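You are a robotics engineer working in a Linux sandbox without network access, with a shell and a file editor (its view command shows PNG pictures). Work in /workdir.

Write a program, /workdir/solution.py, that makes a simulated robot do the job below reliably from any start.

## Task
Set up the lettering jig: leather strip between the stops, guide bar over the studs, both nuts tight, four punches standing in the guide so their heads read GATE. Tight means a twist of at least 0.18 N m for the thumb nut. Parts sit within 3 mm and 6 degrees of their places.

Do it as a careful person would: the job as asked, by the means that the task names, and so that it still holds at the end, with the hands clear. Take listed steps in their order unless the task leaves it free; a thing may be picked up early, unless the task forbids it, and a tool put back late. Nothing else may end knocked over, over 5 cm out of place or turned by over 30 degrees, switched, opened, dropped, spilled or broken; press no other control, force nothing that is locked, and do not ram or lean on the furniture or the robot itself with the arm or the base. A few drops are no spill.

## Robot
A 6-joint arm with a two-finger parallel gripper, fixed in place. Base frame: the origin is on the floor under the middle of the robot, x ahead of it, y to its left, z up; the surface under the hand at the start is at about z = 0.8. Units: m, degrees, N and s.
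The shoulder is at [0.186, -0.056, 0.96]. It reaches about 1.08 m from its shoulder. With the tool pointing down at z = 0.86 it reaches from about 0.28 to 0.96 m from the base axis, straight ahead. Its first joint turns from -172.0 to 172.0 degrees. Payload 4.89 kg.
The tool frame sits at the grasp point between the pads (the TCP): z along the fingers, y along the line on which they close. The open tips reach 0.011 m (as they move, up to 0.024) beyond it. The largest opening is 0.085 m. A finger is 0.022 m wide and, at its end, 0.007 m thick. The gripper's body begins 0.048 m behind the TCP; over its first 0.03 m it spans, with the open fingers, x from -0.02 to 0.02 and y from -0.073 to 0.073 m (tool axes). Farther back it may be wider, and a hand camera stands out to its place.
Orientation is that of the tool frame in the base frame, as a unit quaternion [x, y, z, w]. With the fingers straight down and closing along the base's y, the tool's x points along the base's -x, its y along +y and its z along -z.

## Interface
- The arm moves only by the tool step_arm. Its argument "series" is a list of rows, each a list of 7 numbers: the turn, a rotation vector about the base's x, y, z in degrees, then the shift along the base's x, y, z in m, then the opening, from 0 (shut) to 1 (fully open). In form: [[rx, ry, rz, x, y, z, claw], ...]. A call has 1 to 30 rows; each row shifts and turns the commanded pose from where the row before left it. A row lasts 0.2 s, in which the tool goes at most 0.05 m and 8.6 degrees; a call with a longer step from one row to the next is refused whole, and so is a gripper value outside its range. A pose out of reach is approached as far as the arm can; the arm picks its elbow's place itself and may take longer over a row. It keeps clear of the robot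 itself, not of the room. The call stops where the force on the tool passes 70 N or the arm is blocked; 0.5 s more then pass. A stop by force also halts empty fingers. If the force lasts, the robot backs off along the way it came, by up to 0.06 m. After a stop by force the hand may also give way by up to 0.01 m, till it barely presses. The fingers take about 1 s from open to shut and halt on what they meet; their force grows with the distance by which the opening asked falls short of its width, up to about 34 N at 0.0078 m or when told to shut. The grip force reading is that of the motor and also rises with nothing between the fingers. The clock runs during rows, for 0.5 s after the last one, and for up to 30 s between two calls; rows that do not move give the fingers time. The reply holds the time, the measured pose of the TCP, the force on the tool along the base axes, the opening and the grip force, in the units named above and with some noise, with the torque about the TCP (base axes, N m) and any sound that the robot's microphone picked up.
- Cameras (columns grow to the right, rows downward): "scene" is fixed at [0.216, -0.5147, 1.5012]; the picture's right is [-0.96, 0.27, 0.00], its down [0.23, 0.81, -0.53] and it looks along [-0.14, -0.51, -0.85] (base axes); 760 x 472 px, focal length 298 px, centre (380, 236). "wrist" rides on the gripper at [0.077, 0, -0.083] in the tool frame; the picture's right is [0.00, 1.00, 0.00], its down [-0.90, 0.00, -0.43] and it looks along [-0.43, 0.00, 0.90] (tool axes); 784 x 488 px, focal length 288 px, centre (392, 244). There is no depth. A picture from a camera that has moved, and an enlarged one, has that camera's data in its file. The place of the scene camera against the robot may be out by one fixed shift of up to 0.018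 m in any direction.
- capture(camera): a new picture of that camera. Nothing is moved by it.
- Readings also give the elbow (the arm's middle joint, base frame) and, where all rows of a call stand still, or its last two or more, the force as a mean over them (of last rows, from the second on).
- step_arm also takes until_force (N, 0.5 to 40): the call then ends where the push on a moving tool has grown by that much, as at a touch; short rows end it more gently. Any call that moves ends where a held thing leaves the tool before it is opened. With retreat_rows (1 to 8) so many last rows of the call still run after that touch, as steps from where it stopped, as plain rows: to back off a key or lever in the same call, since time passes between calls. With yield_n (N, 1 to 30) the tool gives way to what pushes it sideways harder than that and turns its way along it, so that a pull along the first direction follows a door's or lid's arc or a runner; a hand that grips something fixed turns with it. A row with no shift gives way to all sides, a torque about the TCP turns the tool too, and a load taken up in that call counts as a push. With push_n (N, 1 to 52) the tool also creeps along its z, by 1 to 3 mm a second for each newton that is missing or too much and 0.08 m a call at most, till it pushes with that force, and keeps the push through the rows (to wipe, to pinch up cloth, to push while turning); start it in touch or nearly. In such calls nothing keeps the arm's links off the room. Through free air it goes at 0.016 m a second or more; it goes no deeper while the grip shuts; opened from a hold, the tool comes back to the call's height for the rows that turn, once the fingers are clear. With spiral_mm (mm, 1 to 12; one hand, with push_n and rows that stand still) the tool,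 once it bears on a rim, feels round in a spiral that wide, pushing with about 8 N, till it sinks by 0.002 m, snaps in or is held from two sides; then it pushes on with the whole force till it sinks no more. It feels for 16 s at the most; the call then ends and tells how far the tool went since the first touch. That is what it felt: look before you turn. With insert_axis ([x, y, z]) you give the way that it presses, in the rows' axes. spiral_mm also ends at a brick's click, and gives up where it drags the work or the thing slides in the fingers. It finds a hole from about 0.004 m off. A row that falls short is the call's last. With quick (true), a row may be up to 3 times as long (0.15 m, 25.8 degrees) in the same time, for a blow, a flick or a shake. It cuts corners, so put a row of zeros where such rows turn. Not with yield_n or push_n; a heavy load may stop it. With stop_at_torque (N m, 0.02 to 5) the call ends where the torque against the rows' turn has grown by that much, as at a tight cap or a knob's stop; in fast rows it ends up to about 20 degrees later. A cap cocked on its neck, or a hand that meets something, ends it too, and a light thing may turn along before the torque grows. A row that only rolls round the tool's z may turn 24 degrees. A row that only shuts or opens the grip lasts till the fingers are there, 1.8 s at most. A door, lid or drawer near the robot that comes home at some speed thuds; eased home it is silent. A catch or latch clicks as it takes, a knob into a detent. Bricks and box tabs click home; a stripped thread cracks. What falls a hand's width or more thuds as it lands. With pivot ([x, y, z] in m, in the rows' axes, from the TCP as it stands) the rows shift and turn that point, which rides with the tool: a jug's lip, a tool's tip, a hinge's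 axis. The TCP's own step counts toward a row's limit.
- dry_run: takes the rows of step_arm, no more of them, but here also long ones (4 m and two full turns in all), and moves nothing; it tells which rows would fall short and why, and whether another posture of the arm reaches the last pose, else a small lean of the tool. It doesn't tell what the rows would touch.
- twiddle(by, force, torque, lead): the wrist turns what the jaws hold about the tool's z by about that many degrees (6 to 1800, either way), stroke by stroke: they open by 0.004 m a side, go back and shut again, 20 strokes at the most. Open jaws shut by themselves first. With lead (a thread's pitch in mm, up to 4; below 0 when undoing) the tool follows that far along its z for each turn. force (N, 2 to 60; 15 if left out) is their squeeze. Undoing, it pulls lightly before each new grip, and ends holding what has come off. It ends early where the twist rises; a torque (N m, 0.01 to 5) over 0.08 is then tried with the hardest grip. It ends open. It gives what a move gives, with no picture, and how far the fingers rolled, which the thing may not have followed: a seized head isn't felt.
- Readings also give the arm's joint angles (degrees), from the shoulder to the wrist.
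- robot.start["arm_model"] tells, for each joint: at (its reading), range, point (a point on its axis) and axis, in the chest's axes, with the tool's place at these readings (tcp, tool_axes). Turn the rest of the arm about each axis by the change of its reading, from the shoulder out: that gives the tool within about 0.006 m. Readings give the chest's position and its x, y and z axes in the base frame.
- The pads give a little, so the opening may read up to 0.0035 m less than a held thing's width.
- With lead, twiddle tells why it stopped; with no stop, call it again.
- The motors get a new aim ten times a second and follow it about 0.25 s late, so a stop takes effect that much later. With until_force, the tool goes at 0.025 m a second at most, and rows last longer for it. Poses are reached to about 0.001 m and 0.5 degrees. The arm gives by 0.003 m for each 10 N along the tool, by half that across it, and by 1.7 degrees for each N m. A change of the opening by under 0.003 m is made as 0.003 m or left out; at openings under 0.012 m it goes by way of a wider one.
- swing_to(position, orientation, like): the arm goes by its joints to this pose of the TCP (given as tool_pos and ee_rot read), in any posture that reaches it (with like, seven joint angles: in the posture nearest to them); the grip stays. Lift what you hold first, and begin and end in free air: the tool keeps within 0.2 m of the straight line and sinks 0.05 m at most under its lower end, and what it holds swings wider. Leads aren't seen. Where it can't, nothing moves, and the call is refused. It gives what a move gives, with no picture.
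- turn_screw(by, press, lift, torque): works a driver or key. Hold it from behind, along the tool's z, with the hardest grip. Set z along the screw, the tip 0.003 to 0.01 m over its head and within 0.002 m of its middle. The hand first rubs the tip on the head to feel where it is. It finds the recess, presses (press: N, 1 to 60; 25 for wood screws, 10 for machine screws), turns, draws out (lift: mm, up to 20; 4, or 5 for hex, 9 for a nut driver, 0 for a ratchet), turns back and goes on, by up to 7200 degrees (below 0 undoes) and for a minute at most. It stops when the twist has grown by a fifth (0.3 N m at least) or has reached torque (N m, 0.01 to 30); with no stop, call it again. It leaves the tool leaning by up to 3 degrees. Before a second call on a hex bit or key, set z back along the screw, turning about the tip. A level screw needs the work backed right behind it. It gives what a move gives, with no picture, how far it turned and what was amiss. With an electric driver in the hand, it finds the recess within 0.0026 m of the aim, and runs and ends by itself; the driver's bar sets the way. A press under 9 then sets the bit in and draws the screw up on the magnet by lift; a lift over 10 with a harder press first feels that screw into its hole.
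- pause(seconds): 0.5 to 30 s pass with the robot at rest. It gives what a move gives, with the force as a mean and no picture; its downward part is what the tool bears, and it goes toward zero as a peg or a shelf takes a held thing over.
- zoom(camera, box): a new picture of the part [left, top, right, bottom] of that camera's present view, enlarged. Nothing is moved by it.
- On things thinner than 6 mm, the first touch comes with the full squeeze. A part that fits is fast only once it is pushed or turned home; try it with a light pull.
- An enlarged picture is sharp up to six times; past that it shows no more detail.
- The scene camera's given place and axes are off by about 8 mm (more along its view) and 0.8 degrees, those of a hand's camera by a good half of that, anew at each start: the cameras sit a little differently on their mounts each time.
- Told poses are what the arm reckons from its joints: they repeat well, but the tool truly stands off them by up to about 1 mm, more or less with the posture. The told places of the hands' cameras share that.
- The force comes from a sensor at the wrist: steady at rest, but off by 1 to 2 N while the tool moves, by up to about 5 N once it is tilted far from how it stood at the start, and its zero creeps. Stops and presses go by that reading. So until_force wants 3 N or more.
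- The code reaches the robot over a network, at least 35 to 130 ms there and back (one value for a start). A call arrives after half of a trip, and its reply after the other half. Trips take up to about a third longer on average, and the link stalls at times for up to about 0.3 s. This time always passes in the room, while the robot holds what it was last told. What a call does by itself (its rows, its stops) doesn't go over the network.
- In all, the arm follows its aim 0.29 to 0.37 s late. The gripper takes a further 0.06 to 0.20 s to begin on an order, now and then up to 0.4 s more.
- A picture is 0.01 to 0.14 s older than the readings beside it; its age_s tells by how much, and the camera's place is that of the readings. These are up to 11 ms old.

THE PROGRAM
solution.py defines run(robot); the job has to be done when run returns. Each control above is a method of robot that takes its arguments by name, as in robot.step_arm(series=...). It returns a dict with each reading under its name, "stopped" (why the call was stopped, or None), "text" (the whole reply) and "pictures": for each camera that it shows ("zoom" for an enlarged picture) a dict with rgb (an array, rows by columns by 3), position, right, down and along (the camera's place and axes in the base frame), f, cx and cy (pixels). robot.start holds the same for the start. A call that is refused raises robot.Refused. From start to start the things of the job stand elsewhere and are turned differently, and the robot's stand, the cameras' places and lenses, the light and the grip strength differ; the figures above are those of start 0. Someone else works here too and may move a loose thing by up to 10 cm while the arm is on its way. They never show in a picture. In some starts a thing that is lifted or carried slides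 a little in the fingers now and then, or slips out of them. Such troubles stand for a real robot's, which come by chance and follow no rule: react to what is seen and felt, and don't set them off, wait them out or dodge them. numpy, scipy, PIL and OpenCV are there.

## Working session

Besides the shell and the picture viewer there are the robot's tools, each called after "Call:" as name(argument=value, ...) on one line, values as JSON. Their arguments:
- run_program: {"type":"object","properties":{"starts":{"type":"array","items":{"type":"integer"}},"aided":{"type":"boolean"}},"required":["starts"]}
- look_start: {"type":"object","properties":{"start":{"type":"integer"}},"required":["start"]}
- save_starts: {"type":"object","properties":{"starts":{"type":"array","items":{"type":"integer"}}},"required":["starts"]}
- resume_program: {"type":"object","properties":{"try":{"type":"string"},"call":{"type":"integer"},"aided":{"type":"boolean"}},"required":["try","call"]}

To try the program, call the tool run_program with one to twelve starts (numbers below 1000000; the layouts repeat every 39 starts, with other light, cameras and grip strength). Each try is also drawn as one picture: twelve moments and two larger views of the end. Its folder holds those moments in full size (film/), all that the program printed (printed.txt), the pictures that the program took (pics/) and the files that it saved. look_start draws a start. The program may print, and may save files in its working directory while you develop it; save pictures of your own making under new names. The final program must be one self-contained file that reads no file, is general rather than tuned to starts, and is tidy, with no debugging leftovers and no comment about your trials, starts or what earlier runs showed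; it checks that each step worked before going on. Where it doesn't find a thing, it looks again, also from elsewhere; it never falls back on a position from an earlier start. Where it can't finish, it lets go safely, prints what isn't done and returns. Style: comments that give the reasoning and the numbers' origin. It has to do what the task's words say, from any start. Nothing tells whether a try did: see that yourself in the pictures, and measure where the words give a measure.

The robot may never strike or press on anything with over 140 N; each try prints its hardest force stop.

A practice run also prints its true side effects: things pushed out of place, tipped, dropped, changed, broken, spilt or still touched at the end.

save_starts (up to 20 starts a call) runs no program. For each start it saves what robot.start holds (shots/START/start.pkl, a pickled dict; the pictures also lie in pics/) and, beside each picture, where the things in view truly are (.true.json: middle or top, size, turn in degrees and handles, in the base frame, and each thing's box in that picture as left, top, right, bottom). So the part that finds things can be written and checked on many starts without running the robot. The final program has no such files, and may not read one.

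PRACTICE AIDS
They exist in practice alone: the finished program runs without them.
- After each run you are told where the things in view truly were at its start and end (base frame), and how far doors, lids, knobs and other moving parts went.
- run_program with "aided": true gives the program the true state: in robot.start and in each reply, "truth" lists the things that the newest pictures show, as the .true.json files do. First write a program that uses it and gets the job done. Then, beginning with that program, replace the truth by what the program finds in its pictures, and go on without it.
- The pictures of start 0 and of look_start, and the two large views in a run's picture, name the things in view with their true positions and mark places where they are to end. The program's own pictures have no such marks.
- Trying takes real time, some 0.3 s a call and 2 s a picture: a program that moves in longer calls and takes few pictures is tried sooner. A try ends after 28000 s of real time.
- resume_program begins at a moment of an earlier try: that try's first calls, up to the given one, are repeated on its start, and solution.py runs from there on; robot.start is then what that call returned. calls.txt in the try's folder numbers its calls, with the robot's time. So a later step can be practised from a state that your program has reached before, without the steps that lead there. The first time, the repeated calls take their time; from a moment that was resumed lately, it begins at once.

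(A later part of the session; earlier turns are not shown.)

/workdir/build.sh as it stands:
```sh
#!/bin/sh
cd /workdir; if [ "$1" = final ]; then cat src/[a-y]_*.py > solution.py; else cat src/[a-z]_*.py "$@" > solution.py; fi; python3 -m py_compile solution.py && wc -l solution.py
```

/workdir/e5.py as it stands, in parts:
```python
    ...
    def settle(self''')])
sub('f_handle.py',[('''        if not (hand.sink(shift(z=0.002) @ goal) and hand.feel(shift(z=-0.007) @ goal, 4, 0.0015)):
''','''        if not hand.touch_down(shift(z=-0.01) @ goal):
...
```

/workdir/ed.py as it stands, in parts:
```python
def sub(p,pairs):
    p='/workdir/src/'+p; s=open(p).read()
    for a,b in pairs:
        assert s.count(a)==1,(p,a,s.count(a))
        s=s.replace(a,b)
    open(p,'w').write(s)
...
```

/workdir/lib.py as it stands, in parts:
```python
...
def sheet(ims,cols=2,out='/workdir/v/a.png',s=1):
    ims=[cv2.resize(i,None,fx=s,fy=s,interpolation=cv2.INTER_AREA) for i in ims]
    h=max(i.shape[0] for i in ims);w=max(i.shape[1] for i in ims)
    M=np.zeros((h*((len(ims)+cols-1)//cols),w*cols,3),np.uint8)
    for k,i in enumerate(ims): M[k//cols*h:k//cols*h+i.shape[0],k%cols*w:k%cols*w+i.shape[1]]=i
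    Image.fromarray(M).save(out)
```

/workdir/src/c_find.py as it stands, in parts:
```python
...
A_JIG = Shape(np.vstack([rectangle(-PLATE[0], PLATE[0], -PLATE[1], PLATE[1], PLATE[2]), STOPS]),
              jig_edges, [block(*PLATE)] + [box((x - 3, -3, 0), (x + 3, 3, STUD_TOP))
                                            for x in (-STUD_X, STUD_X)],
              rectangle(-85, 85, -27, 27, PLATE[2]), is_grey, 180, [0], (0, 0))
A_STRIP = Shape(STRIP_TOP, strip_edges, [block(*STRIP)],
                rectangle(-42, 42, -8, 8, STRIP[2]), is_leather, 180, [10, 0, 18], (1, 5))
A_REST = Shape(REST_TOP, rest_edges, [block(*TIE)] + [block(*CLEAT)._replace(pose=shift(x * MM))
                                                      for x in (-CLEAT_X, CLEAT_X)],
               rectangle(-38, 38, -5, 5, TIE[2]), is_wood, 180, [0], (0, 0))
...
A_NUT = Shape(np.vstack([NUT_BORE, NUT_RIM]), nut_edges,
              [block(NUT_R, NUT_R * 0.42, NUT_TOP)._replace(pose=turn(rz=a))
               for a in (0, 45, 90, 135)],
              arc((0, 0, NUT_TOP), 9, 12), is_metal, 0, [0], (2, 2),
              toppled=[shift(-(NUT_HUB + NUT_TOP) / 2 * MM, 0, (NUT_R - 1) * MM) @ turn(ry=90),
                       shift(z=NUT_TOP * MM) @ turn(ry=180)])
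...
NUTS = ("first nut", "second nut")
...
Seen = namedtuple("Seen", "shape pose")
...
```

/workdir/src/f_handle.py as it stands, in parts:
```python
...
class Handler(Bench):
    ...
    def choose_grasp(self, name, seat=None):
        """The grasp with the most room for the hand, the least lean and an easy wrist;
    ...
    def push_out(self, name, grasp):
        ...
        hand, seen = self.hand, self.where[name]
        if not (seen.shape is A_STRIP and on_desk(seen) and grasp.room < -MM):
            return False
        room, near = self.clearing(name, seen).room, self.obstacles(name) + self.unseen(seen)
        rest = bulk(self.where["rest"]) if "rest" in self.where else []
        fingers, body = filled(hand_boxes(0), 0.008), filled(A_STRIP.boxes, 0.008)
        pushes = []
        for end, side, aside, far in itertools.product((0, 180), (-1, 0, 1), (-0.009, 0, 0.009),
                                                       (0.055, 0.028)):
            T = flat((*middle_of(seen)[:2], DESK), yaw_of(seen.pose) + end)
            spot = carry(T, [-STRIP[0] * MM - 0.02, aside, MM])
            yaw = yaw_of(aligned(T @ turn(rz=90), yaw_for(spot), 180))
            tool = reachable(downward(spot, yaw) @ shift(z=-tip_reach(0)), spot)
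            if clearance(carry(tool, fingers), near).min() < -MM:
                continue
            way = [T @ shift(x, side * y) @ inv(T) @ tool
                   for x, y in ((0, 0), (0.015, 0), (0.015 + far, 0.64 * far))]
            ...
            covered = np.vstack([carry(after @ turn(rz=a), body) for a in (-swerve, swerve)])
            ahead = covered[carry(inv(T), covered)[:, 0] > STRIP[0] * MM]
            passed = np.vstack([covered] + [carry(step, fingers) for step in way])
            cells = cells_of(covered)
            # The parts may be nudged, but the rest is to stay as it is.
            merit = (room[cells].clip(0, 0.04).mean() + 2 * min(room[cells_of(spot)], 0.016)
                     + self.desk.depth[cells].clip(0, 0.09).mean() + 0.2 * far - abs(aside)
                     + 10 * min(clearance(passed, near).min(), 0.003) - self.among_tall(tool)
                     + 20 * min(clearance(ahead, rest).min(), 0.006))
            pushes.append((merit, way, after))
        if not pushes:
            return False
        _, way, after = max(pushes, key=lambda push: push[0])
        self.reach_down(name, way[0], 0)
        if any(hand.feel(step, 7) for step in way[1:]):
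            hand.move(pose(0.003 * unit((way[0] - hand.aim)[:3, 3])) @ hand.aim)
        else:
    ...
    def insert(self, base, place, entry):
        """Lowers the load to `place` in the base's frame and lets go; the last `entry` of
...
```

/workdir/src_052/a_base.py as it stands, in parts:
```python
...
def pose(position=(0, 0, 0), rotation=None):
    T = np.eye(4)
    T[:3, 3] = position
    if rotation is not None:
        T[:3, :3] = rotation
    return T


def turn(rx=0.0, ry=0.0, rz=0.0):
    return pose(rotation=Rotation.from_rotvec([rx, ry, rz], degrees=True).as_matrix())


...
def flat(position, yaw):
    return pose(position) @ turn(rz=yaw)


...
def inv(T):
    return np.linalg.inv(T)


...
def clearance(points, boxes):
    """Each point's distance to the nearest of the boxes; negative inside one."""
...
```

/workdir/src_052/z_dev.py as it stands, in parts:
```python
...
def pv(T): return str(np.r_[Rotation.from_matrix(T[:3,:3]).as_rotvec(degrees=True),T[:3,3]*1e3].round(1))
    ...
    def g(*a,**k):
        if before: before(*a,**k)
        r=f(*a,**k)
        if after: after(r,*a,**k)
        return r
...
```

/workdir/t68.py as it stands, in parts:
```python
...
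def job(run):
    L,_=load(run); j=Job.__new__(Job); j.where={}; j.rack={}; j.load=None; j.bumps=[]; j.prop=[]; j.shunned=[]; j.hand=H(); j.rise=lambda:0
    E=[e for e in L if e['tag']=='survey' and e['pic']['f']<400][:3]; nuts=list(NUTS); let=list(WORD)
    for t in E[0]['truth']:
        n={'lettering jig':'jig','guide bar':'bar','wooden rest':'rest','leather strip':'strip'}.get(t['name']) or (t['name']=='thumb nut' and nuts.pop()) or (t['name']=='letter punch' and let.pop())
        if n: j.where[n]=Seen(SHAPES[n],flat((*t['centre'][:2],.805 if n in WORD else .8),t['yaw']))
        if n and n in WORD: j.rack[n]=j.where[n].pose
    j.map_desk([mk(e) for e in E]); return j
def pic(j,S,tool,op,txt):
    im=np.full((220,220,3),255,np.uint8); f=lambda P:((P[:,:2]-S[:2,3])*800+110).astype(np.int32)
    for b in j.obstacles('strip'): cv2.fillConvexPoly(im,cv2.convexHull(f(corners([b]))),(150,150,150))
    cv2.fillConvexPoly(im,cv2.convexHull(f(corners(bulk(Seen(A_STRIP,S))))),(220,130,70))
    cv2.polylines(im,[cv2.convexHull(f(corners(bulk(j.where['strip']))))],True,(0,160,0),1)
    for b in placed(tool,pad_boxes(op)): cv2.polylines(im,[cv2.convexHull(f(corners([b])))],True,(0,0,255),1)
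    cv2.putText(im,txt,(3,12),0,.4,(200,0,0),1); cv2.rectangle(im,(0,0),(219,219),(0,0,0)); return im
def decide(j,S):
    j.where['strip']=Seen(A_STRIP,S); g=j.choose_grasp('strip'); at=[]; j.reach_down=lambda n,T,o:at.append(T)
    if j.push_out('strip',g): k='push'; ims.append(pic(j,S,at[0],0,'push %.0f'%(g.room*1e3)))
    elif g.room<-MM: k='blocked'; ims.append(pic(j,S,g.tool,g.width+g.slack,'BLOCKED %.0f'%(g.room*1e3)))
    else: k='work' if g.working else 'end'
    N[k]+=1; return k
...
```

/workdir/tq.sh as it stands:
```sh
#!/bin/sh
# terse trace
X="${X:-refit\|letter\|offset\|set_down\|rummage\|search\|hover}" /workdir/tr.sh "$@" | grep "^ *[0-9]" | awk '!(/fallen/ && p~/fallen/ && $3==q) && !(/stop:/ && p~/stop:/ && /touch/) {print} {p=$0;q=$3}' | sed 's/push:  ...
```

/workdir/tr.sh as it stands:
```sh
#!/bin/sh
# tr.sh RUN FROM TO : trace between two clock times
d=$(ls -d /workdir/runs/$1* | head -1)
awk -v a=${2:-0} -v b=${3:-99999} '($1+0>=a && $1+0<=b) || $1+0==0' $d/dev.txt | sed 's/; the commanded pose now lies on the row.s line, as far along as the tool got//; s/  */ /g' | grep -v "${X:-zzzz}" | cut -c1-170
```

```bash
cd /workdir && cat src/g_job.py src/z_dev.py; cat t68.py
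```

```text
# ---------------------------------------------------------------- the job

NUT_SEAT = BAR_SEAT + BAR[2]    # mm over the desk; the thread takes some 6.5 mm above that
THREAD_START = NUT_SEAT + 6.5
PITCH = 1.1                     # mm, as the nuts sink
SNUG = 0.08                     # N m; a free nut runs at 0.03
TIGHT = 0.30                    # N m, well over the 0.18 asked, as the reading wavers by 0.05
STUDS = dict(zip(NUTS, (-STUD_X, STUD_X)))

STAGES = ("leather strip between the stops", "guide bar over the studs", "both nuts tight",
          "punches in the guide, reading GATE")

Offset = namedtuple("Offset", "aside up turned tilted")


def offset(T, place, period):
    """How far pose T is from its place: mm sideways, mm up, degrees turned and tilted."""
    off = inv(place) @ T
    return Offset(np.hypot(*off[:2, 3]) / MM, off[2, 3] / MM,
                  abs(wrap(yaw_of(off), period)) if period else 0.0, tilt_of(off))


class Job(Handler):

    def __init__(self, robot):
        super().__init__(robot)
        self.reading = None     # the way in which the word runs, as a yaw
        self.order = WORD       # in which the punches go in
        self.started = set()    # nuts that have been turned on their studs
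        self.tight = False
        self.stage = 0          # how many of the STAGES have been seen to be done
        # The last two come of a picture that leaves a fit without data.
        self.mishaps = (Trouble, robot.Refused, ValueError, cv2.error)

    def search(self, name):
        """Under the nuts the bar can only be on the jig. Punches mirror its blue and hide it."""
        if name == "bar" and self.started and "jig" in self.where:
            self.remember("bar", Seen(A_BAR, self.locate("jig").pose @ shift(z=BAR_SEAT * MM)))
        else:
            super().search(name)

    # -- what is done

    def by_the_jig(self, name):
        """Whether a part lies on or against the jig; only then is it measured anew."""
        for look in (self.where.get, self.locate):
            if clearance(filled(bulk(look(name))), bulk(self.locate("jig"))[:1]).min() > 0.03:
                return False
        return True

    def off_seat(self, name, x, z):
        """The offset of a part from the place (mm) in the jig's frame."""
        seen, jig = self.locate(name), self.locate("jig").pose
        jig = flat((*jig[:2, 3], DESK), yaw_of(jig))
        return offset(seen.pose, jig @ shift(x * MM, 0, z * MM), seen.shape.period)

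    def strip_is_laid(self):
        if not self.by_the_jig("strip") or self.off_seat("strip", 0, PLATE[2]).aside > 10:
            return False
        # The pocket leaves it 1.5 mm all round; beyond that it rides on a stop, with an edge
        # 3 mm too high and rolled by up to 6 degrees. That shows only from its long sides.
        strip, views = self.where["strip"], []
        top = top_of(strip)
        along = wrap(yaw_of(strip.pose) - yaw_for(top), 180)
        for yaw in yaw_for(top) + np.clip([along - 75, along + 75], -160, 160):
            self.face(top + 0.05 * heading(yaw), yaw, 0.18)
            views.append(self.look(corners(bulk(strip), 0.018), "strip", "jig"))
        fit = best_fit(views, strip_top_edges, [strip.pose @ turn(rx=a) for a in (0, -6, 6)])
        if fit.support < 0.72:
            raise Trouble("the strip is no longer where it was")
        self.where["strip"] = Seen(A_STRIP, fit.pose)
        off = self.off_seat("strip", 0, PLATE[2])
        return (off.aside < 2.8 and off.turned < 3
                and highest(bulk(self.where["strip"])) < DESK + (BAR_SEAT + 1.7) * MM)

    def bar_is_laid(self):
        if not self.by_the_jig("bar"):
            return False
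        # Over a strip that rides on a stop it lies 1.5 mm higher and tilts by 4 degrees.
        off = self.off_seat("bar", 0, BAR_SEAT)
        level = self.stage >= 2 or (off.up < 1.2 and off.tilted < 2)
        return level and off.aside < 2.5 and off.turned < 2

    def nut_height(self, name):
        """Mm between a nut and its seat on the bar; None if it is not on its stud."""
        if self.by_the_jig(name):
            off = self.off_seat(name, STUDS[name], NUT_SEAT)
            if off.aside < 3 and off.tilted < 10 and off.up < THREAD_START - NUT_SEAT + 2.5:
                return off.up
        return None

    def socket(self, letter):
        """A punch's place in the frame of the bar."""
        bar = self.where["bar"].pose
        return inv(bar) @ aligned(bar, self.reading, 180) @ shift(SOCKETS[WORD.index(letter)] * MM)

    def plan_word(self):
        """The jig has no front: the word is to run as the rack's letters do. It is begun at
        the end away from the camera, so that no standing punch hides the next one's foot."""
        bar = aligned(self.locate("bar").pose, yaw_of(self.locate(WORD[0]).pose), 180)
        grasp = self.choose_grasp(WORD[0], bar)
        self.reading = yaw_of(bar)
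        self.order = WORD if grasp.tool[:3, 0] @ grasp.part[:3, 0] > 0 else WORD[::-1]

    def punch_stands(self, letter):
        if not self.by_the_jig(letter):
            return False
        off = offset(self.locate(letter).pose, self.locate("bar").pose @ self.socket(letter), 360)
        # A label's place is seen to 2 or 3 mm only. But so deep in the bar, a punch can only be
        # in its socket, which leaves it 0.5 mm, and only the strip can hold it up.
        return off.aside < 4 and off.up < 5 and off.turned < 6 and off.tilted < 6

    def next_step(self):
        """The first step that the things, as they are seen now, still need."""
        for name in PARTS:
            if name not in self.where:
                self.locate(name)
        if not self.started and not self.bar_is_laid():
            if self.by_the_jig("bar") and self.where["bar"].pose[2, 3] > DESK + 0.003:
                return self.set_aside, "bar"
            self.stage = int(self.strip_is_laid())
            return (self.lay_bar, "bar") if self.stage else (self.lay_strip, "strip")
        self.stage = 3 if self.tight else 2
        if not self.tight:
            for name in NUTS:
                height = self.nut_height(name)
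                if height is None:
                    return self.start_nut, name
                if height > 2.8:
                    return self.run_down, name
            return self.tighten, "nuts"
        if self.reading is None:
            self.plan_word()
        # A punch that has strayed onto the jig goes first: it may be in another's way.
        for letter in sorted(self.order, key=self.by_the_jig, reverse=True):
            if not self.punch_stands(letter):
                return self.stand_punch, letter
        self.stage = len(STAGES)
        return None

    # -- the steps

    def lay_strip(self, name):
        self.locate("jig")
        self.fetch(name)
        self.insert("jig", shift(z=PLATE[2] * MM), (STOP_TOP - PLATE[2]) * MM)

    def lay_bar(self, name):
        self.locate("jig")
        self.fetch(name)
        self.insert("jig", shift(z=BAR_SEAT * MM), (STUD_TOP - BAR_SEAT) * MM)

    def set_aside(self, name):
        self.take(name, self.choose_grasp(name))
        self.park()

    def start_nut(self, name):
        self.locate("jig")
        self.fetch(name)
        self.insert("jig", shift(STUDS[name] * MM, 0, THREAD_START * MM),
                    (STUD_TOP - THREAD_START) * MM)

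    def turn_nut(self, name, degrees, torque):
        """Turns a nut on its stud; gives the twist that stopped it and the degrees rolled."""
        hand, grip = self.hand, GRIPS[A_NUT]
        middle = self.where[name].pose[:3, 3]
        self.started.add(name)
        self.fresh -= {name, "jig", "bar"}
        # Strokes of 150 degrees from here keep the camera on the robot's side.
        tool = tool_on(flat(middle, yaw_for(middle, -75 * np.sign(degrees))), grip)
        if apart(hand.pose, tool) > 0.003 or hand.pose[2, 3] > tool[2, 3] + 0.005:
            self.reach_down(name, tool, (grip.width + 12) * MM)
        hand.move(tool)
        hand.settle(tool)
        twist, rolled = hand.twiddle(degrees, torque, PITCH * np.sign(degrees))
        if twist <= SNUG:       # on a tight nut the pads slip round
            sunk = np.sign(degrees) * rolled / 360 * PITCH * MM
            self.where[name] = Seen(A_NUT, shift(z=-sunk) @ self.where[name].pose)
        return twist, rolled

    def run_down(self, name):
        """Brings a nut to about a millimetre over the bar. The studs stand beyond the strip's
        ends, so one nut screwed home alone would rock the bar up at the other end."""
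        left = (self.nut_height(name) - 1.3) / PITCH * 360
        while left > 30:
            twist, rolled = self.turn_nut(name, min(left, 900), TIGHT)
            if twist:
                raise Trouble(f"the {name} sticks on its way down")
            left -= max(rolled, 60)

    def screw_to(self, name, torque):
        for _ in range(4):
            twist, _ = self.turn_nut(name, 720, torque)
            if twist >= min(torque, 0.23):
                return
        raise Trouble(f"the {name} does not come tight")

    def tighten(self, _):
        """The first nut to bear rocks the bar until the other stops it, and so ends too low
        by a sixth of that one's gap (their levers are 21 and 127 mm). Eased off by that
        much, it lets the other come down on a level bar; then both clamp alike."""
        first, second = NUTS
        self.screw_to(second, SNUG)
        self.turn_nut(second, -150, TIGHT)
        self.screw_to(first, SNUG)
        for name in (second, first) * 2:
            self.screw_to(name, TIGHT)
        self.tight = True

    def stand_punch(self, letter):
        bar = self.locate("bar").pose
        place = self.socket(letter)
        self.fetch(letter, bar @ place)
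        self.insert("bar", place, BAR[2] * MM)
        self.fresh -= {"bar", *WORD}    # the fingers have been close to its neighbours

    # -- the whole

    def note_trouble(self, trouble):
        """Whatever went wrong may have moved anything."""
        self.fresh.clear()
        if isinstance(trouble, Slip):
            if self.load:       # it fell somewhere under the hand
                self.lost[self.load] = middle_of(self.carried(self.hand.pose))
                del self.where[self.load]
                self.load = None
                self.hand.set_opening(self.width + 0.009)
        else:                   # nothing is set down on this spot again
            self.shunned += placed(pose((*self.hand.pose[:2, 3], DESK)), [block(10, 10, 1)])

    def advance(self):
        """Does the next thing that is needed; gives whether there was any."""
        if self.desk is None:
            self.find_bar()
            self.calibrate()
            self.survey()
        if self.load:
            self.park()
        step = self.next_step()
        if step:
            action, name = step
            action(name)
        return step is not None

    def do(self):
        """Works until the job is seen to be done, or the same trouble keeps coming back."""
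        troubles = Counter()
        for _ in range(50):     # a smooth job takes 11 steps
            try:
                if not self.advance():
                    return
            except self.mishaps as trouble:
                print(f"trouble: {trouble}")
                self.note_trouble(trouble)
                troubles[self.stage, str(trouble)] += 1
                if troubles[self.stage, str(trouble)] > (12 if isinstance(trouble, Slip) else 5):
                    return

    def withdraw(self):
        """Leaves the hand empty and clear. A load that finds no open place is let down
        where it is."""
        for release in (self.park, self.let_down):
            with suppress(*self.mishaps):
                if self.load:
                    release()
        with suppress(*self.mishaps):
            self.rise()


def run(robot):
    job = Job(robot)
    try:
        job.do()
    finally:
        job.withdraw()
        if job.stage < len(STAGES):
            print("not done: " + "; ".join(STAGES[job.stage:]))

# ================= DEV =================
import pickle as _pk, traceback as _tb, functools as _ft
np.set_printoptions(suppress=True, linewidth=220, precision=2)
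_LOG=[]; _F=open('dev.txt','w'); _H=[None]
def _d(*a): print(('%6.1f'%_H[0].reply['clock']) if _H[0] else '',*a,file=_F,flush=True)
def ps(T): return f"[{T[0,3]*1e3:.1f} {T[1,3]*1e3:.1f} {T[2,3]*1e3:.1f} y{yaw_of(T):.1f} t{tilt_of(T):.1f}]"
def pv(T): return str(np.r_[Rotation.from_matrix(T[:3,:3]).as_rotvec(degrees=True),T[:3,3]*1e3].round(1))
def _wrap(owner,name,after=None,before=None):
    f=owner[name] if isinstance(owner,dict) else getattr(owner,name)
    @_ft.wraps(f)
    def g(*a,**k):
        if before: before(*a,**k)
        r=f(*a,**k)
        if after: after(r,*a,**k)
        return r
    if isinstance(owner,dict): owner[name]=g
    else: setattr(owner,name,g)
def _sn(s): return [k for k,v in globals().items() if v is s][0]
def _looked(v,self,*a,**k):
    pic=dict(position=v.told[:3,3],right=v.told[:3,0],down=v.told[:3,1],along=v.told[:3,2],f=v.f,cx=v.centre[0]+.5,cy=v.centre[1]+.5,rgb=cv2.imencode('.jpg',v.rgb.astype(np.uint8),[cv2.IMWRITE_JPEG_QUALITY,97,cv2.IMWRITE_JPEG_SAMPLING_FACTOR,cv2.IMWRITE_JPEG_SAMPLING_FACTOR_444])[1])
    _LOG.append(dict(tag=_tb.extract_stack()[-4].name,pic=pic,pose=self.pose,opening=self.opening,mount=self.mount,blockers=[tuple(b) for b in v.blockers],fits=[],truth=getattr(self,'truth',None)))
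    v.idx=len(_LOG)-1
_wrap(Hand,'look',_looked)
def _noted(_,self,r):
    self.reply=r; _H[0]=self
    if 'out of reach' in r['text']: _d('   SHORT',r['text'].split('out of reach')[1].split('\n')[0][34:],ps(self.pose),r['joint angles'])
    if 'truth' in r: self.truth=r['truth']
    if self.stopped: _d('   stop:',self.stopped.replace('stopped in row ','r').replace('the force on the tool changed by as much as was asked','touch').split('; the commanded')[0][:110],ps(self.pose),r['force'],'w%.1f'%(self.opening*1e3))
_wrap(Hand,'note',_noted)
_last=[None]
def _refined(f,views,model,guess,*a,**k):
    if _last[0] is None or f.support>_last[0].support: _last[0]=f
    for v in views:
        if hasattr(v,'idx'): _LOG[v.idx]['fits'].append((model.__name__,guess,f.pose,f.support,[tuple(b) for b in v.blockers]))
    if _tb.extract_stack()[-3].name in('insert','sight'): _d('  refit',[v.idx for v in views],model.__name__,pv(inv(guess)@f.pose),'s%.2f'%f.support,f.seen)
_wrap(globals(),'refine',_refined)
def _m0(*a,**k): _last[0]=None
def _measured(r,views,near,*a,**k):
    f=_last[0]; _d('  meas',[v.idx for v in views],_sn(near.shape),'OK' if r else 'NO',*(() if f is None else (ps(f.pose),'s%.2f'%f.support,f.seen,'d%.1f'%(apart(f.pose,near.pose)*1e3))))
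_wrap(globals(),'measure',_measured,_m0)
_wrap(globals(),'fit_mount',lambda r,*a:_d('mount',pv(r[0]),'%.3f'%r[2]))
_wrap(globals(),'read_letter',lambda r,*a:_d('   letter',r[0],'%.0f'%yaw_of(r[1])))
_wrap(globals(),'offset',lambda r,*a:_d('  offset',np.array(r)))
_wrap(Handler,'check_load',lambda v,s:_d('  held',v.idx,pv(turn(rx=180)@s.held),[round(f[3],2) for f in _LOG[v.idx]['fits']][:1],max([round(f[3],2) for f in _LOG[v.idx]['fits']],default=0)))
_wrap(Handler,'take',lambda r,s,n,g:_d('  took',n,pv(turn(rx=180)@s.held),'w%.1f'%(s.hand.opening*1e3),np.array(posture(g.tool)[:3])*[1,1,1e3],'%.0f+%.0f l%.0f T%.0f'%(g.width*1e3,g.slack*1e3,180-tilt_of(g.tool),tilt_of(g.part)),'' if g.working else 'AUX'))
_wrap(globals(),'measure_fallen',lambda r,v,s,T:(r or _tb.extract_stack()[-3].name=='inspect') and _d('  fallen',[x.idx for x in v],_sn(s),'OK' if r else 'NO',ps(_last[0].pose),'s%.2f'%_last[0].support,_last[0].seen),_m0)
for _n in ('park','find_head','set_down','let_go'): _wrap(Handler,_n,None,lambda s,*a,_n=_n:_d(' >',_n,*[ps(x) if isinstance(x,np.ndarray) else x for x in a],ps(s.carried(s.hand.pose).pose) if s.load else ''))
_wrap(Handler,'lower',lambda r,s,g,seat,e:_d('  lowered',r,'gap %.1f'%(s.gap(seat)*1e3),pv(inv(g)@s.hand.pose)),lambda s,g,seat,e:_d('  hover',pv(inv(g)@s.hand.pose)))
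_wrap(Hand,'twiddle',lambda r,s,*a:_d('  twiddle',np.array(a),r,s.reply['strokes'],ps(s.pose),s.reply['joint angles'][-1]))
def _stepped(r,s,rows,**o):
    if 'push_n' in o: _d('   push:',s.reply['text'].replace('\n',' ')[-260:])
_wrap(Hand,'step',_stepped)
_wrap(Job,'next_step',lambda r,s:_d('==',*((r[0].__name__,r[1]) if r else ('DONE',))))
_wrap(Job,'note_trouble',None,lambda s,t:_d('!!',t,[f.name for f in _tb.extract_tb(t.__traceback__) if f.name!='g'][2:],ps(s.hand.pose)))
_wrap(Bench,'sightings',None,lambda s,n:_d(' search',n))
_wrap(Bench,'rummage',None,lambda s,n,p:_d(' rummage',n,p))
def _loosetest(_,self,*a):
    h=self.hand
    for name in NUTS:
        mid=self.locate(name).pose[:3,3]; tool=tool_on(flat(mid,yaw_for(mid)),GRIPS[A_NUT])
        self.travel(tool); h.set_opening(.04); h.feel(tool); h.settle(tool); h.set_opening(0); out=[]
        for k in range(12):
            h.step([[0,0,4,0,0,0],[0]*6]); out.append('%.2f/%.0f'%(-h.reply['moment'][2],h.opening*1e4-260))
            if h.reply['moment'][2]<-0.25: break
        _d('  LOOSEN',name,'%.2f'%((mid[2]-0.837)*1e3),' '.join(out)); h.aim=h.pose; h.set_opening(.04)
        self.screw_to(name,TIGHT)
LOOSETEST=0
if LOOSETEST: _wrap(Job,'tighten',_loosetest)
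_run=run
def run(robot):
    try: _run(robot)
    except Exception: _d(_tb.format_exc()); print("CRASH")
    finally: _pk.dump((_LOG,robot.start.get('truth')),open('log.pkl','wb'))
_wrap(Job,'strip_is_laid',lambda r,s:_d('  laid',r,'hi %.1f'%(highest(bulk(s.where['strip']))*1e3-819),[t['tilt'] for t in getattr(s.hand,'truth',None) or [] if t['name']=='leather strip']))
_wrap(Handler,'push_out',lambda r,s,n,g:r and _d('  push: out',ps(s.where[n].pose)))
from lib import *
import sys,time
rng=np.random.default_rng(1); N=Counter(); ims=[]; keep=[]
class H:
    opening=.085
    def feel(s,*a): return False
def job(run):
    L,_=load(run); j=Job.__new__(Job); j.where={}; j.rack={}; j.load=None; j.bumps=[]; j.prop=[]; j.shunned=[]; j.hand=H(); j.rise=lambda:0
    E=[e for e in L if e['tag']=='survey' and e['pic']['f']<400][:3]; nuts=list(NUTS); let=list(WORD)
    for t in E[0]['truth']:
        n={'lettering jig':'jig','guide bar':'bar','wooden rest':'rest','leather strip':'strip'}.get(t['name']) or (t['name']=='thumb nut' and nuts.pop()) or (t['name']=='letter punch' and let.pop())
        if n: j.where[n]=Seen(SHAPES[n],flat((*t['centre'][:2],.805 if n in WORD else .8),t['yaw']))
        if n and n in WORD: j.rack[n]=j.where[n].pose
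    j.map_desk([mk(e) for e in E]); return j
def pic(j,S,tool,op,txt):
    im=np.full((220,220,3),255,np.uint8); f=lambda P:((P[:,:2]-S[:2,3])*800+110).astype(np.int32)
    for b in j.obstacles('strip'): cv2.fillConvexPoly(im,cv2.convexHull(f(corners([b]))),(150,150,150))
    cv2.fillConvexPoly(im,cv2.convexHull(f(corners(bulk(Seen(A_STRIP,S))))),(220,130,70))
    cv2.polylines(im,[cv2.convexHull(f(corners(bulk(j.where['strip']))))],True,(0,160,0),1)
    for b in placed(tool,pad_boxes(op)): cv2.polylines(im,[cv2.convexHull(f(corners([b])))],True,(0,0,255),1)
    cv2.putText(im,txt,(3,12),0,.4,(200,0,0),1); cv2.rectangle(im,(0,0),(219,219),(0,0,0)); return im
def decide(j,S):
    j.where['strip']=Seen(A_STRIP,S); g=j.choose_grasp('strip'); at=[]; j.reach_down=lambda n,T,o:at.append(T)
    if j.push_out('strip',g): k='push'; ims.append(pic(j,S,at[0],0,'push %.0f'%(g.room*1e3)))
    elif g.room<-MM: k='blocked'; ims.append(pic(j,S,g.tool,g.width+g.slack,'BLOCKED %.0f'%(g.room*1e3)))
    else: k='work' if g.working else 'end'
    N[k]+=1; return k
if __name__=='__main__':
  t0=time.time(); print('182:',decide(job('052_start182'),flat((.536,-.404,.8),-55)))
  for run in ('052_start181','052_start182','052_start188','049_start1021','049_start1064','049_start1152','049_start1009','049_start1111'):
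    j=job(run)
    if 'rest' not in j.where: continue
    a,b=j.where['rest'].pose[:3,3],j.where['jig'].pose[:3,3]; n=0
    while n<12 and time.time()-t0<500:
        S=flat(a+(b-a)*rng.uniform(.2,.9)+rng.normal(0,.02,3)*[1,1,0],rng.uniform(0,180))
        if 0<clearance(filled(bulk(Seen(A_STRIP,S))),j.obstacles('strip')).min()<.012: decide(j,S); n+=1
  print(N,time.time()-t0); sheet(ims[:18],6)
```

```bash
cd /workdir && ./build.sh && ls runs | tail -25 && sed -n 45,70p runs/051_start182/calls.txt | cut -c1-200; echo; sed -n 45,70p runs/051_start181/calls.txt | cut -c1-200
```

```text
2432 solution.py
050_start174
050_start175
050_start176
050_start177
050_start178
050_start179
050_start180
051_start181
051_start182
051_start183
051_start184
051_start185
051_start186
051_start187
051_start188
051_start189
051_start190
051_start191
051_start192
052_start181
052_start182
052_start187
052_start188
052_start190
052_start191
45 65.6 s step_arm
46 65.6 s zoom
47 69.0 s step_arm
48 69.0 s zoom
49 72.3 s step_arm
50 72.4 s zoom
51 78.3 s step_arm
52 78.4 s zoom
53 80.9 s step_arm
54 81.0 s zoom
55 83.7 s step_arm
56 83.8 s capture
57 85.9 s step_arm
58 86.0 s capture
59 88.5 s step_arm
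60 88.6 s capture
61 92.2 s step_arm
62 92.2 s zoom
63 94.7 s step_arm
64 94.8 s zoom
65 98.4 s step_arm
66 100.3 s step_arm
67 103.6 s step_arm
68 104.7 s step_arm
69 106.0 s step_arm
70 108.0 s step_arm

45 65.0 s zoom
46 68.3 s step_arm
47 68.3 s zoom
48 71.6 s step_arm
49 71.7 s zoom
50 78.9 s step_arm
51 79.0 s zoom
52 81.5 s step_arm
53 81.5 s zoom
54 84.4 s step_arm
55 84.5 s capture
56 86.8 s step_arm
57 86.9 s capture
58 89.6 s step_arm
59 89.7 s capture
60 93.2 s step_arm
61 93.3 s zoom
62 95.8 s step_arm
63 95.8 s zoom
64 107.7 s step_arm
65 109.8 s step_arm
66 112.9 s step_arm
67 113.9 s step_arm
68 115.4 s step_arm
69 116.7 s step_arm
70 119.5 s step_arm
```

Call:
resume_program(try="051_start182", call=60, aided=true)

```text
start 182: the program ran to its end; ended at 1463 s after 615 calls; force stops 0; side effects: none; picture: runs/053_start182/film.png
truly, at the start (base frame, m): lettering jig middle [0.622, -0.494, 0.826], turned -177.0 degrees; leather strip middle [0.47, -0.378, 0.812], turned -87.0 degrees; guide bar middle [0.641, -0.354, 0.809], turned -157.0 degrees; letter punch middle [0.796, -0.403, 0.835], turned -179.0 degrees; letter punch middle [0.796, -0.355, 0.835], turned -179.0 degrees; letter punch middle [0.844, -0.402, 0.835], turned -179.0 degrees; letter punch middle [0.844, -0.354, 0.835], turned -179.0 degrees; thumb nut middle [0.481, -0.61, 0.808], turned -29.0 degrees; thumb nut middle [0.372, -0.416, 0.808], turned -18.0 degrees; wooden rest middle [0.47, -0.378, 0.805], turned -87.0 degrees; badge blank middle [0.389, -0.641, 0.803], turned -177.0 degrees; badge blank middle [0.319, -0.645, 0.803], turned -177.0 degrees; badge blank middle [0.249, -0.648, 0.803], turned -177.0 degrees; leather key fob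 middle [0.474, -0.737, 0.802], turned -177.0 degrees; leather key fob middle [0.534, -0.734, 0.802], turned -177.0 degrees; pencil middle [0.689, -0.726, 0.895], turned 3.0 degrees
truly, at the end (base frame, m): lettering jig middle [0.622, -0.494, 0.826], turned -177.0 degrees; leather strip middle [0.621, -0.494, 0.817], turned 3.0 degrees; guide bar middle [0.623, -0.494, 0.828], turned -177.0 degrees; letter punch middle [0.662, -0.493, 0.849], turned -178.0 degrees; letter punch middle [0.636, -0.494, 0.849], turned -177.0 degrees; letter punch middle [0.61, -0.495, 0.849], turned -178.0 degrees; letter punch middle [0.584, -0.496, 0.849], turned -177.0 degrees; thumb nut middle [0.696, -0.49, 0.845], turned -58.0 degrees; thumb nut middle [0.548, -0.498, 0.845], turned -44.0 degrees; wooden rest middle [0.47, -0.378, 0.805], turned -87.0 degrees; leather key fob middle [0.594, -0.731, 0.802], turned -177.0 degrees; punch rack middle [0.82, -0.379, 0.81], turned -179.0 degrees; pencil middle [0.778, -0.722, 0.895], turned 3.0 degrees; pencil stand middle [0.734, -0.724, 0.825], turned -177.0 degrees; leather key fob middle [0.534, -0.734, 0.802], turned -177.0 degrees; badge blank middle [0.389, -0.641, 0.803], turned -177.0 degrees
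trouble: a part slipped out of the fingers
trouble: a part slipped out of the fingers
```

Call:
resume_program(try="051_start181", call=59, aided=true)

```text
start 181: the program ran to its end; ended at 1461 s after 668 calls; force stops 0; side effects: none; picture: runs/054_start181/film.png
truly, at the start (base frame, m): lettering jig middle [0.497, -0.719, 0.826], turned 168.0 degrees; leather strip middle [0.35, -0.574, 0.812], turned -74.0 degrees; guide bar middle [0.552, -0.592, 0.809], turned 159.0 degrees; letter punch middle [0.674, -0.643, 0.835], turned 153.0 degrees; letter punch middle [0.695, -0.6, 0.835], turned 153.0 degrees; letter punch middle [0.716, -0.664, 0.835], turned 153.0 degrees; letter punch middle [0.738, -0.622, 0.835], turned 153.0 degrees; thumb nut middle [0.329, -0.807, 0.808], turned -15.0 degrees; thumb nut middle [0.42, -0.603, 0.808], turned -71.0 degrees; wooden rest middle [0.357, -0.582, 0.805], turned -102.0 degrees; badge blank middle [0.097, -0.772, 0.803], turned 168.0 degrees; badge blank middle [0.165, -0.787, 0.803], turned 168.0 degrees
truly, at the end (base frame, m): lettering jig middle [0.497, -0.719, 0.826], turned 168.0 degrees; leather strip middle [0.497, -0.718, 0.817], turned -13.0 degrees; guide bar middle [0.497, -0.719, 0.828], turned 167.0 degrees; letter punch middle [0.535, -0.727, 0.849], turned 167.0 degrees; letter punch middle [0.51, -0.722, 0.849], turned 168.0 degrees; letter punch middle [0.484, -0.716, 0.849], turned 167.0 degrees; letter punch middle [0.459, -0.71, 0.849], turned 167.0 degrees; thumb nut middle [0.424, -0.703, 0.845], turned 7.0 degrees; thumb nut middle [0.569, -0.734, 0.845], turned -118.0 degrees; pencil middle [0.501, -0.96, 0.895], turned -12.0 degrees; wooden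 rest middle [0.34, -0.572, 0.805], turned -131.0 degrees; pencil middle [0.545, -0.97, 0.895], turned -12.0 degrees; leather key fob middle [0.409, -0.941, 0.802], turned 168.0 degrees; punch rack middle [0.706, -0.632, 0.81], turned 153.0 degrees; pencil middle [0.589, -0.979, 0.895], turned -12.0 degrees; pencil stand middle [0.545, -0.97, 0.825], turned 168.0 degrees
trouble: a part slipped out of the fingers
trouble: a part slipped out of the fingers
trouble: the fingers closed to 0 mm
```

```bash
cd /workdir && ls runs | tail -4 && cat tl.py && python3 tl.py 054_start181 "wooden rest"; python3 tl.py 054_start181 "leather strip"; ./tq.sh 054_start181 0 520 | cut -c1-200 | head -90
```

```text
052_start190
052_start191
053_start182
054_start181
from lib import *
import sys
L,_=load(sys.argv[1]); last=None
for i,e in enumerate(L):
    for t in e['truth'] or []:
        if sys.argv[2] in t['name']:
            k=(t['centre'],t['yaw'],t['tilt'])
            if k!=last: print(i,e['tag'],k); last=k
0 find_bar ([0.357, -0.582, 0.805], -102.0, 0)
22 look_round ([0.34, -0.572, 0.805], -131.0, 0)
0 find_bar ([0.432, -0.648, 0.802], -16.0, 0)
22 look_round ([0.377, -0.639, 0.802], -12.0, 0)
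24 g ([0.377, -0.639, 0.84], -12.0, 0)
25 g ([0.496, -0.719, 0.827], -12.0, 1)
26 look_round ([0.497, -0.719, 0.817], -12.0, 0)
64 look_round ([0.497, -0.718, 0.817], -13.0, 0)
 92.0 meas [1] BAR OK [555.8 -593.6 804.1 y159.0 t0.7] s0.98 380 d2.5
 94.7 meas [2] BAR OK [554.2 -593.2 803.4 y-21.0 t0.4] s0.99 364 d1.7
 98.8 meas [3] BAR OK [547.7 -594.3 804.3 y-21.1 t5.2] s0.94 380 d8.2
 104.0 meas [4] BAR OK [555.7 -591.3 804.7 y-21.0 t1.0] s0.98 380 d2.3
 107.1 meas [5] BAR OK [552.0 -587.4 804.2 y-21.0 t1.4] s0.98 364 d7.3
 107.1 mount [ 0.1 -0.1 -0.7 -1. -4.3 2.4] 0.143
 111.4 meas [7] JIG OK [496.8 -718.4 799.4 y168.0 t0.0] s0.97 316 d1.7
 111.4 meas [8] STRIP OK [432.1 -647.9 798.4 y164.4 t1.5] s0.89 150 d1.8
 111.4 meas [9] NUT OK [329.7 -806.0 800.0 y-0.0 t0.0] s0.95 106 d0.6
 111.4 meas [10] NUT OK [419.8 -601.9 800.0 y0.0 t0.0] s0.93 106 d0.6
 111.4 meas [11] PUNCH OK [716.9 -663.8 805.0 y63.9 t0.0] s0.99 48 d0.5
 111.4 meas [12] PUNCH OK [695.3 -599.2 805.0 y63.2 t0.0] s0.99 48 d0.5
 111.4 meas [13] PUNCH OK [673.8 -642.3 805.0 y63.6 t0.0] s0.99 48 d0.6
 111.4 meas [14] PUNCH OK [738.3 -620.8 805.0 y63.8 t0.0] s0.99 48 d0.6
 111.4 meas [15] REST OK [356.4 -581.6 798.3 y78.2 t0.0] s0.87 164 d1.3
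 130.7 meas [18, 19] JIG OK [496.6 -718.4 799.9 y-12.0 t0.0] s0.93 632 d0.2
 135.2 meas [20, 21] STRIP OK [432.4 -647.5 799.2 y164.3 t1.4] s0.87 300 d0.5
 135.2 laid False hi -15.0 [0]
 135.2 == lay_strip strip
 161.0 push
 168.1 meas [22, 23] STRIP OK [376.5 -638.9 799.9 y167.9 t8.9] s0.82 259 d6.8
 182.1 held 24 [ -0.1 1.1 -0.2 -0.7 0.1 -24.2] [0.89] 0.89
 182.1 took strip [ -0.1 1.1 -0.2 -0.7 0.1 -24.2] w30.9 [-74.45 -62.65 207.6 ] 31+12 l0 T0 
 188.6 held 25 [ -0. -0.2 0.1 0.3 0.2 -22.3] [0.98] 0.98
 195.7 stop: r5: touch [496.6 -718.6 837.9 y167.6 t179.6] [0.4, 0.5, -0.2] w30.9
 195.7 lowered True gap 0.7 [ 0.2 -0.2 0.3 0.1 -0.1 -0.7]
 195.7 > let_go [496.4 -718.8 815.6 y167.7 t0.3]
 204.3 meas [26, 27] JIG OK [496.8 -718.4 799.5 y-12.1 t0.0] s0.93 632 d0.4
 208.4 meas [28, 29] STRIP OK [496.9 -718.9 814.8 y167.7 t0.4] s0.98 300 d0.5
 215.3 laid True hi 0.1 [0]
 215.3 == lay_bar bar
 220.3 meas [32, 33] BAR OK [551.4 -591.6 800.0 y-20.5 t0.5] s0.98 728 d0.1
 232.5 held 34 [ 0.1 -0. -179.7 0.5 0. -29. ] [0.97] 0.97
 232.5 took bar [ 0.1 -0. -179.7 0.5 0. -29. ] w29.9 [-60.32 -39.84 150.54] 30+12 l0 T0 
 237.4 held 35 [ 0.1 0.1 -179.9 0.4 0.2 -28.8] [0.96] 0.96
 244.5 stop: r21: touch [496.6 -719.2 847.9 y168.0 t179.6] [-0.3, 0.1, -1.1] w29.9
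 244.5 lowered True gap 0.6 [-0.3 -0.1 -0.1 0.2 -0.6 -0.6]
 244.5 > let_go [496.4 -719.1 819.1 y-11.9 t0.4]
 252.8 meas [36, 37] JIG OK [496.7 -718.5 799.4 y-12.0 t0.0] s0.92 420 d0.2
 256.8 meas [38, 39] BAR OK [496.7 -718.9 818.6 y-11.9 t0.5] s0.97 663 d0.4
 256.8 == start_nut first nut
 278.4 meas [40, 41] NUT OK [329.2 -806.2 799.8 y0.8 t0.7] s0.93 212 d0.5
 289.1 held 42 [ -0.1 1.3 0. 0.8 0.5 -28.3] [0.97] 0.97
 289.1 took first nut [ -0.1 1.3 0. 0.8 0.5 -28.3] w27.2 [-80.6 38.61 69.41] 27+12 l0 T0 
 294.2 held 43 [ 0. 0.2 0. 0.9 -0.1 -28.3] [0.94] 0.94
 297.4 stop: r8: touch [424.6 -704.1 871.7 y107.6 t179.5] [1.5, 0.4, 0.4] w25.8
 297.4 lowered True gap 0.5 [ 0.2 0.2 0.1 -0.1 -0.1 -0.5]
 297.4 > let_go [424.3 -703.1 843.4 y107.6 t0.3]
 305.3 meas [44, 45] JIG OK [496.7 -718.6 799.6 y-11.9 t0.0] s0.93 387 d0.3
 310.8 meas [46, 47] NUT OK [424.2 -703.1 842.3 y110.1 t0.7] s0.96 212 d0.1
 310.8 == run_down first nut
 373.8 twiddle [900. 0.3 1.1] (0.0, 900.0) 6 [423.8 -703.3 869.1 y2.6 t179.2] 105.1
 410.5 twiddle [416.81 0.3 1.1 ] (0.0, 417.0) 4 [425.1 -703.2 867.7 y126.0 t179.4] -18.2
 417.1 meas [48, 49] JIG OK [496.9 -718.7 799.7 y-12.0 t0.0] s0.93 394 d0.2
 422.4 meas [50, 51] NUT OK [424.0 -702.7 839.2 y110.2 t1.6] s0.96 212 d0.4
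 422.4 == start_nut second nut
 426.8 meas [52, 53] NUT OK [419.7 -602.0 799.8 y0.6 t0.7] s0.93 212 d0.2
 438.2 held 54 [ -0.1 -0. 0. 1.2 0.5 -27.9] [0.94] 0.94
 438.2 took second nut [ -0.1 -0. 0. 1.2 0.5 -27.9] w27.9 [-70.16 4.27 218.35] 27+12 l0 T0 
 444.1 held 55 [ -0. -0.5 0. 1. 0.2 -28.1] [0.91] 0.91
 448.4 stop: r8: touch [569.5 -734.5 871.3 y116.2 t179.4] [0.4, 0.0, -0.4] w27.9
 448.4 lowered True gap -0.0 [ 0. -0.1 -0.1 0. 0.1 0. ]
 448.4 > let_go [569.0 -733.9 843.2 y116.2 t0.1]
 456.4 meas [56, 57] JIG OK [497.0 -718.7 799.5 y-11.9 t0.0] s0.90 366 d0.5
 461.6 meas [58, 59] NUT OK [569.3 -734.2 841.9 y121.0 t0.3] s0.94 212 d0.5
 461.6 == run_down second nut
```

```bash
cd /workdir && python3 tl.py 052_start181 "wooden rest"; python3 tl.py 052_start181 "leather strip"; cat runs/051_start181/printed.txt; cat lib.py | head -40; cat pp.py pc.py
```

```text
0 find_bar ([0.357, -0.582, 0.805], -102.0, 0)
0 find_bar ([0.35, -0.574, 0.812], -74.0, 0)
21 g ([0.35, -0.574, 0.834], -74.0, 0)
22 look_round ([0.475, -0.647, 0.802], 0.0, 0)
32 g ([0.475, -0.647, 0.839], -1.0, 0)
33 g ([0.496, -0.719, 0.826], -12.0, 0)
34 look_round ([0.496, -0.719, 0.817], -12.0, 0)
trouble: a part slipped out of the fingers
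import glob,os,pickle
from PIL import Image, ImageDraw
for f in sorted(glob.glob('/workdir/src/[a-y]_*.py')): exec(compile(open(f).read(),f,'exec'))
np.set_printoptions(suppress=True, linewidth=220, precision=2)
def ps(T): return f"[{T[0,3]*1e3:.1f} {T[1,3]*1e3:.1f} {T[2,3]*1e3:.1f} yaw {yaw_of(T):.2f} tilt {tilt_of(T):.2f}]"
def pv(T): return str(np.r_[Rotation.from_matrix(T[:3,:3]).as_rotvec(degrees=True),T[:3,3]*1e3].round(2))
def load(run):
    d=sorted(glob.glob(f'/workdir/runs/{run}*'))[0]
    return pickle.load(open(d+'/log.pkl','rb'))
def mk(e,mount=None):
    p=dict(e['pic']); p['rgb']=cv2.imdecode(p['rgb'],1)
    return View(p,e['mount'] if mount is None else mount,[Box(*b) for b in e['blockers']])
def draw(v,items=(),s=1,text='',boxes=()):
    im=cv2.resize(v.rgb.clip(0,255).astype(np.uint8),None,fx=s,fy=s,interpolation=cv2.INTER_CUBIC)
    cols=[(255,0,0),(0,255,0),(255,0,255),(0,255,255)]
    for k,(model,T) in enumerate(items):
        e=model(carry(inv(T),v.eye)/MM) if callable(model) else model; W=carry(T,e[:,:3]*MM); W=W[v.sees(W)]
        for a in v.project(W): cv2.circle(im,(int(round((a[0]+.5)*s-.5)),int(round((a[1]+.5)*s-.5))),1,cols[k%4],-1)
    for b in boxes:
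        c=np.array(list(itertools.product(*zip(b.lo,b.hi)))); h=cv2.convexHull((v.project(carry(b.pose,c))*s).clip(-5000,5000).astype(np.int32)); cv2.polylines(im,[h],True,(0,255,255),1)
    cv2.putText(im,text,(4,14),0,.45,(255,255,0),1)
    return im
def sheet(ims,cols=2,out='/workdir/v/a.png',s=1):
    ims=[cv2.resize(i,None,fx=s,fy=s,interpolation=cv2.INTER_AREA) for i in ims]
    h=max(i.shape[0] for i in ims);w=max(i.shape[1] for i in ims)
    M=np.zeros((h*((len(ims)+cols-1)//cols),w*cols,3),np.uint8)
    for k,i in enumerate(ims): M[k//cols*h:k//cols*h+i.shape[0],k%cols*w:k%cols*w+i.shape[1]]=i
    Image.fromarray(M).save(out)
from lib import *
import sys,json
def pics(run): return sorted(glob.glob(f'/workdir/runs/{run}/pics/*.png'))
def pview(f,mount=np.eye(4)):
    J=json.load(open(f[:-4]+'.json')); J['rgb']=np.array(Image.open(f).convert('RGB')); return View(J,mount)
if __name__=='__main__':
    P=pics(sys.argv[1]); ims=[]
    for i in map(int,sys.argv[2:]):
        im=np.array(Image.open(P[i]).convert('RGB')); cv2.putText(im,str(i)+' '+os.path.basename(P[i]),(4,24),0,.8,(255,255,0),2); ims.append(im)
    sheet(ims,4,s=0.42)
from pp import *
def bycall(run):
    C=[int(l.split()[0]) for l in open(f'/workdir/runs/{run}/calls.txt') if l.split()[3] in('zoom','capture')]
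    return dict(zip(C,pics(run)[2:]))
if __name__=='__main__':
    B=bycall(sys.argv[1]); ims=[]
    for i in map(int,sys.argv[2:]):
        im=np.array(Image.open(B[i]).convert('RGB')); cv2.putText(im,str(i),(4,24),0,.8,(255,255,0),2); ims.append(im)
    sheet(ims,4,s=0.42)
```

```bash
cd /workdir && cat ed.py && cat > t69.py <<'E'
from t68 import *
j=job('054_start181'); S=flat((.432,-.648,.8),-16)
print(decide(j,S))
j=job('052_start182'); print(decide(j,flat((.536,-.404,.8),-55)))
sheet([cv2.resize(i,None,fx=2.5,fy=2.5,interpolation=cv2.INTER_NEAREST) for i in ims],2)
E
python3 t69.py
```

```text
def sub(p,pairs):
    p='/workdir/src/'+p; s=open(p).read()
    for a,b in pairs:
        assert s.count(a)==1,(p,a,s.count(a))
        s=s.replace(a,b)
    open(p,'w').write(s)
def between(p,a,b,new):
    p='/workdir/src/'+p; s=open(p).read(); i=s.index(a); j=s.index(b,i) if b else len(s)
    open(p,'w').write(s[:i]+new+s[j:])
end
endTraceback (most recent call last):
  File "/workdir/t69.py", line 5, in <module>
    sheet([cv2.resize(i,None,fx=2.5,fy=2.5,interpolation=cv2.INTER_NEAREST) for i in ims],2)
    ~~~~~^^^^^^^^^^^^^^^^^^^^^^^^^^^^^^^^^^^^^^^^^^^^^^^^^^^^^^^^^^^^^^^^^^^^^^^^^^^^^^^^^^^
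  File "/workdir/lib.py", line 25, in sheet
    h=max(i.shape[0] for i in ims);w=max(i.shape[1] for i in ims)
ValueError: max() iterable argument is empty
```

```bash
cd /workdir && cat > t69.py <<'E'
from t68 import *
j=job('054_start181')
j.where['rest']=Seen(A_REST,flat((.3564,-.5816,.7983),78.2)); j.where['jig']=Seen(A_JIG,flat((.4966,-.7184,.7999),-12))
for n in NUTS:
    if j.where[n].pose[0,3]>.4: j.where[n]=Seen(A_NUT,flat((.4198,-.6019,.8),0))
for S in (flat((.4324,-.6475,.7992),164.3),flat((.4324,-.6475,.7992),164.3)@turn(rx=1.4),flat((.4324,-.6475,.7992),164.3)@turn(rx=-1.4),flat((.436,-.649,.8),164)):
    j.where['strip']=Seen(A_STRIP,S); g=j.choose_grasp('strip'); print(g.room,g.slack,pv(inv(S)@g.tool@turn(rx=180)))
    ims.append(pic(j,S,g.tool,g.width+g.slack,'grasp %.1f'%(g.room*1e3)))
    print(decide(j,S))
sheet([cv2.resize(i,None,fx=1.5,fy=1.5,interpolation=cv2.INTER_NEAREST) for i in ims],4)
E
python3 t69.py
```

```text
-0.001618503242814694 0.007 [-0.   30.   -0.   53.01  0.   20.88]
push
-0.0011741093865067654 0.007 [-1.37 30.   -0.37 54.    0.49 22.22]
push
-0.0010888831792047627 0.007 [ 1.37 30.    0.37 54.   -0.49 22.22]
push
-0.003338103886731435 0.007 [-0.   30.    0.   53.01  0.   20.88]
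push
```

View /workdir/v/a.png

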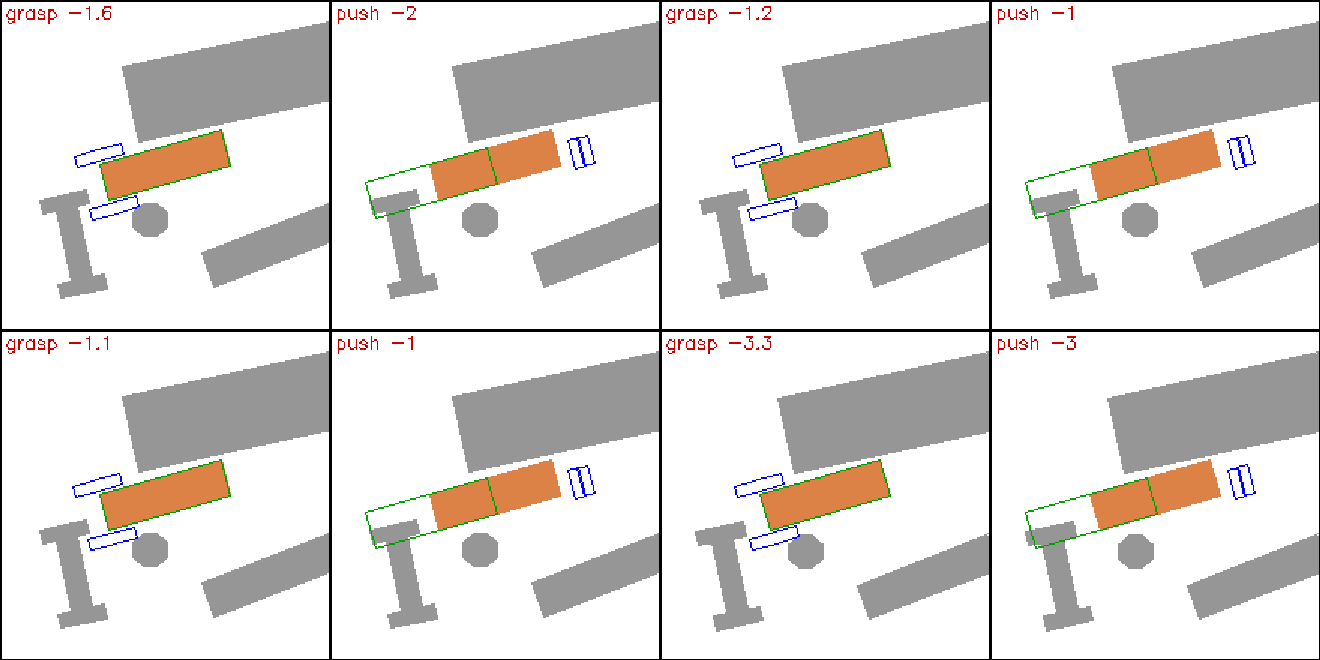

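```bash
cd /workdir && cat > /tmp/e.py <<'E'
import sys; sys.path.insert(0,'/workdir')
from ed import *
sub('f_handle.py',[("""                                                       (0.055, 0.028)):""","""                                                       (0.055, 0.028, 0.012)):"""),
("""                     + 20 * min(clearance(ahead, rest).min(), 0.006))""","""                     - 2 * (0.006 - clearance(ahead, rest)).clip(0).sum())""")])
E
python3 /tmp/e.py && python3 t69.py && cp v/a.png v/b.png && timeout 560 python3 t68.py
```

```text
-0.001618503242814694 0.007 [-0.   30.   -0.   53.01  0.   20.88]
push
-0.0011741093865067654 0.007 [-1.37 30.   -0.37 54.    0.49 22.22]
push
-0.0010888831792047627 0.007 [ 1.37 30.    0.37 54.   -0.49 22.22]
push
-0.003338103886731435 0.007 [-0.   30.    0.   53.01  0.   20.88]
push
182: end
Counter({'work': 73, 'end': 12, 'push': 12}) 239.9393811225891
```

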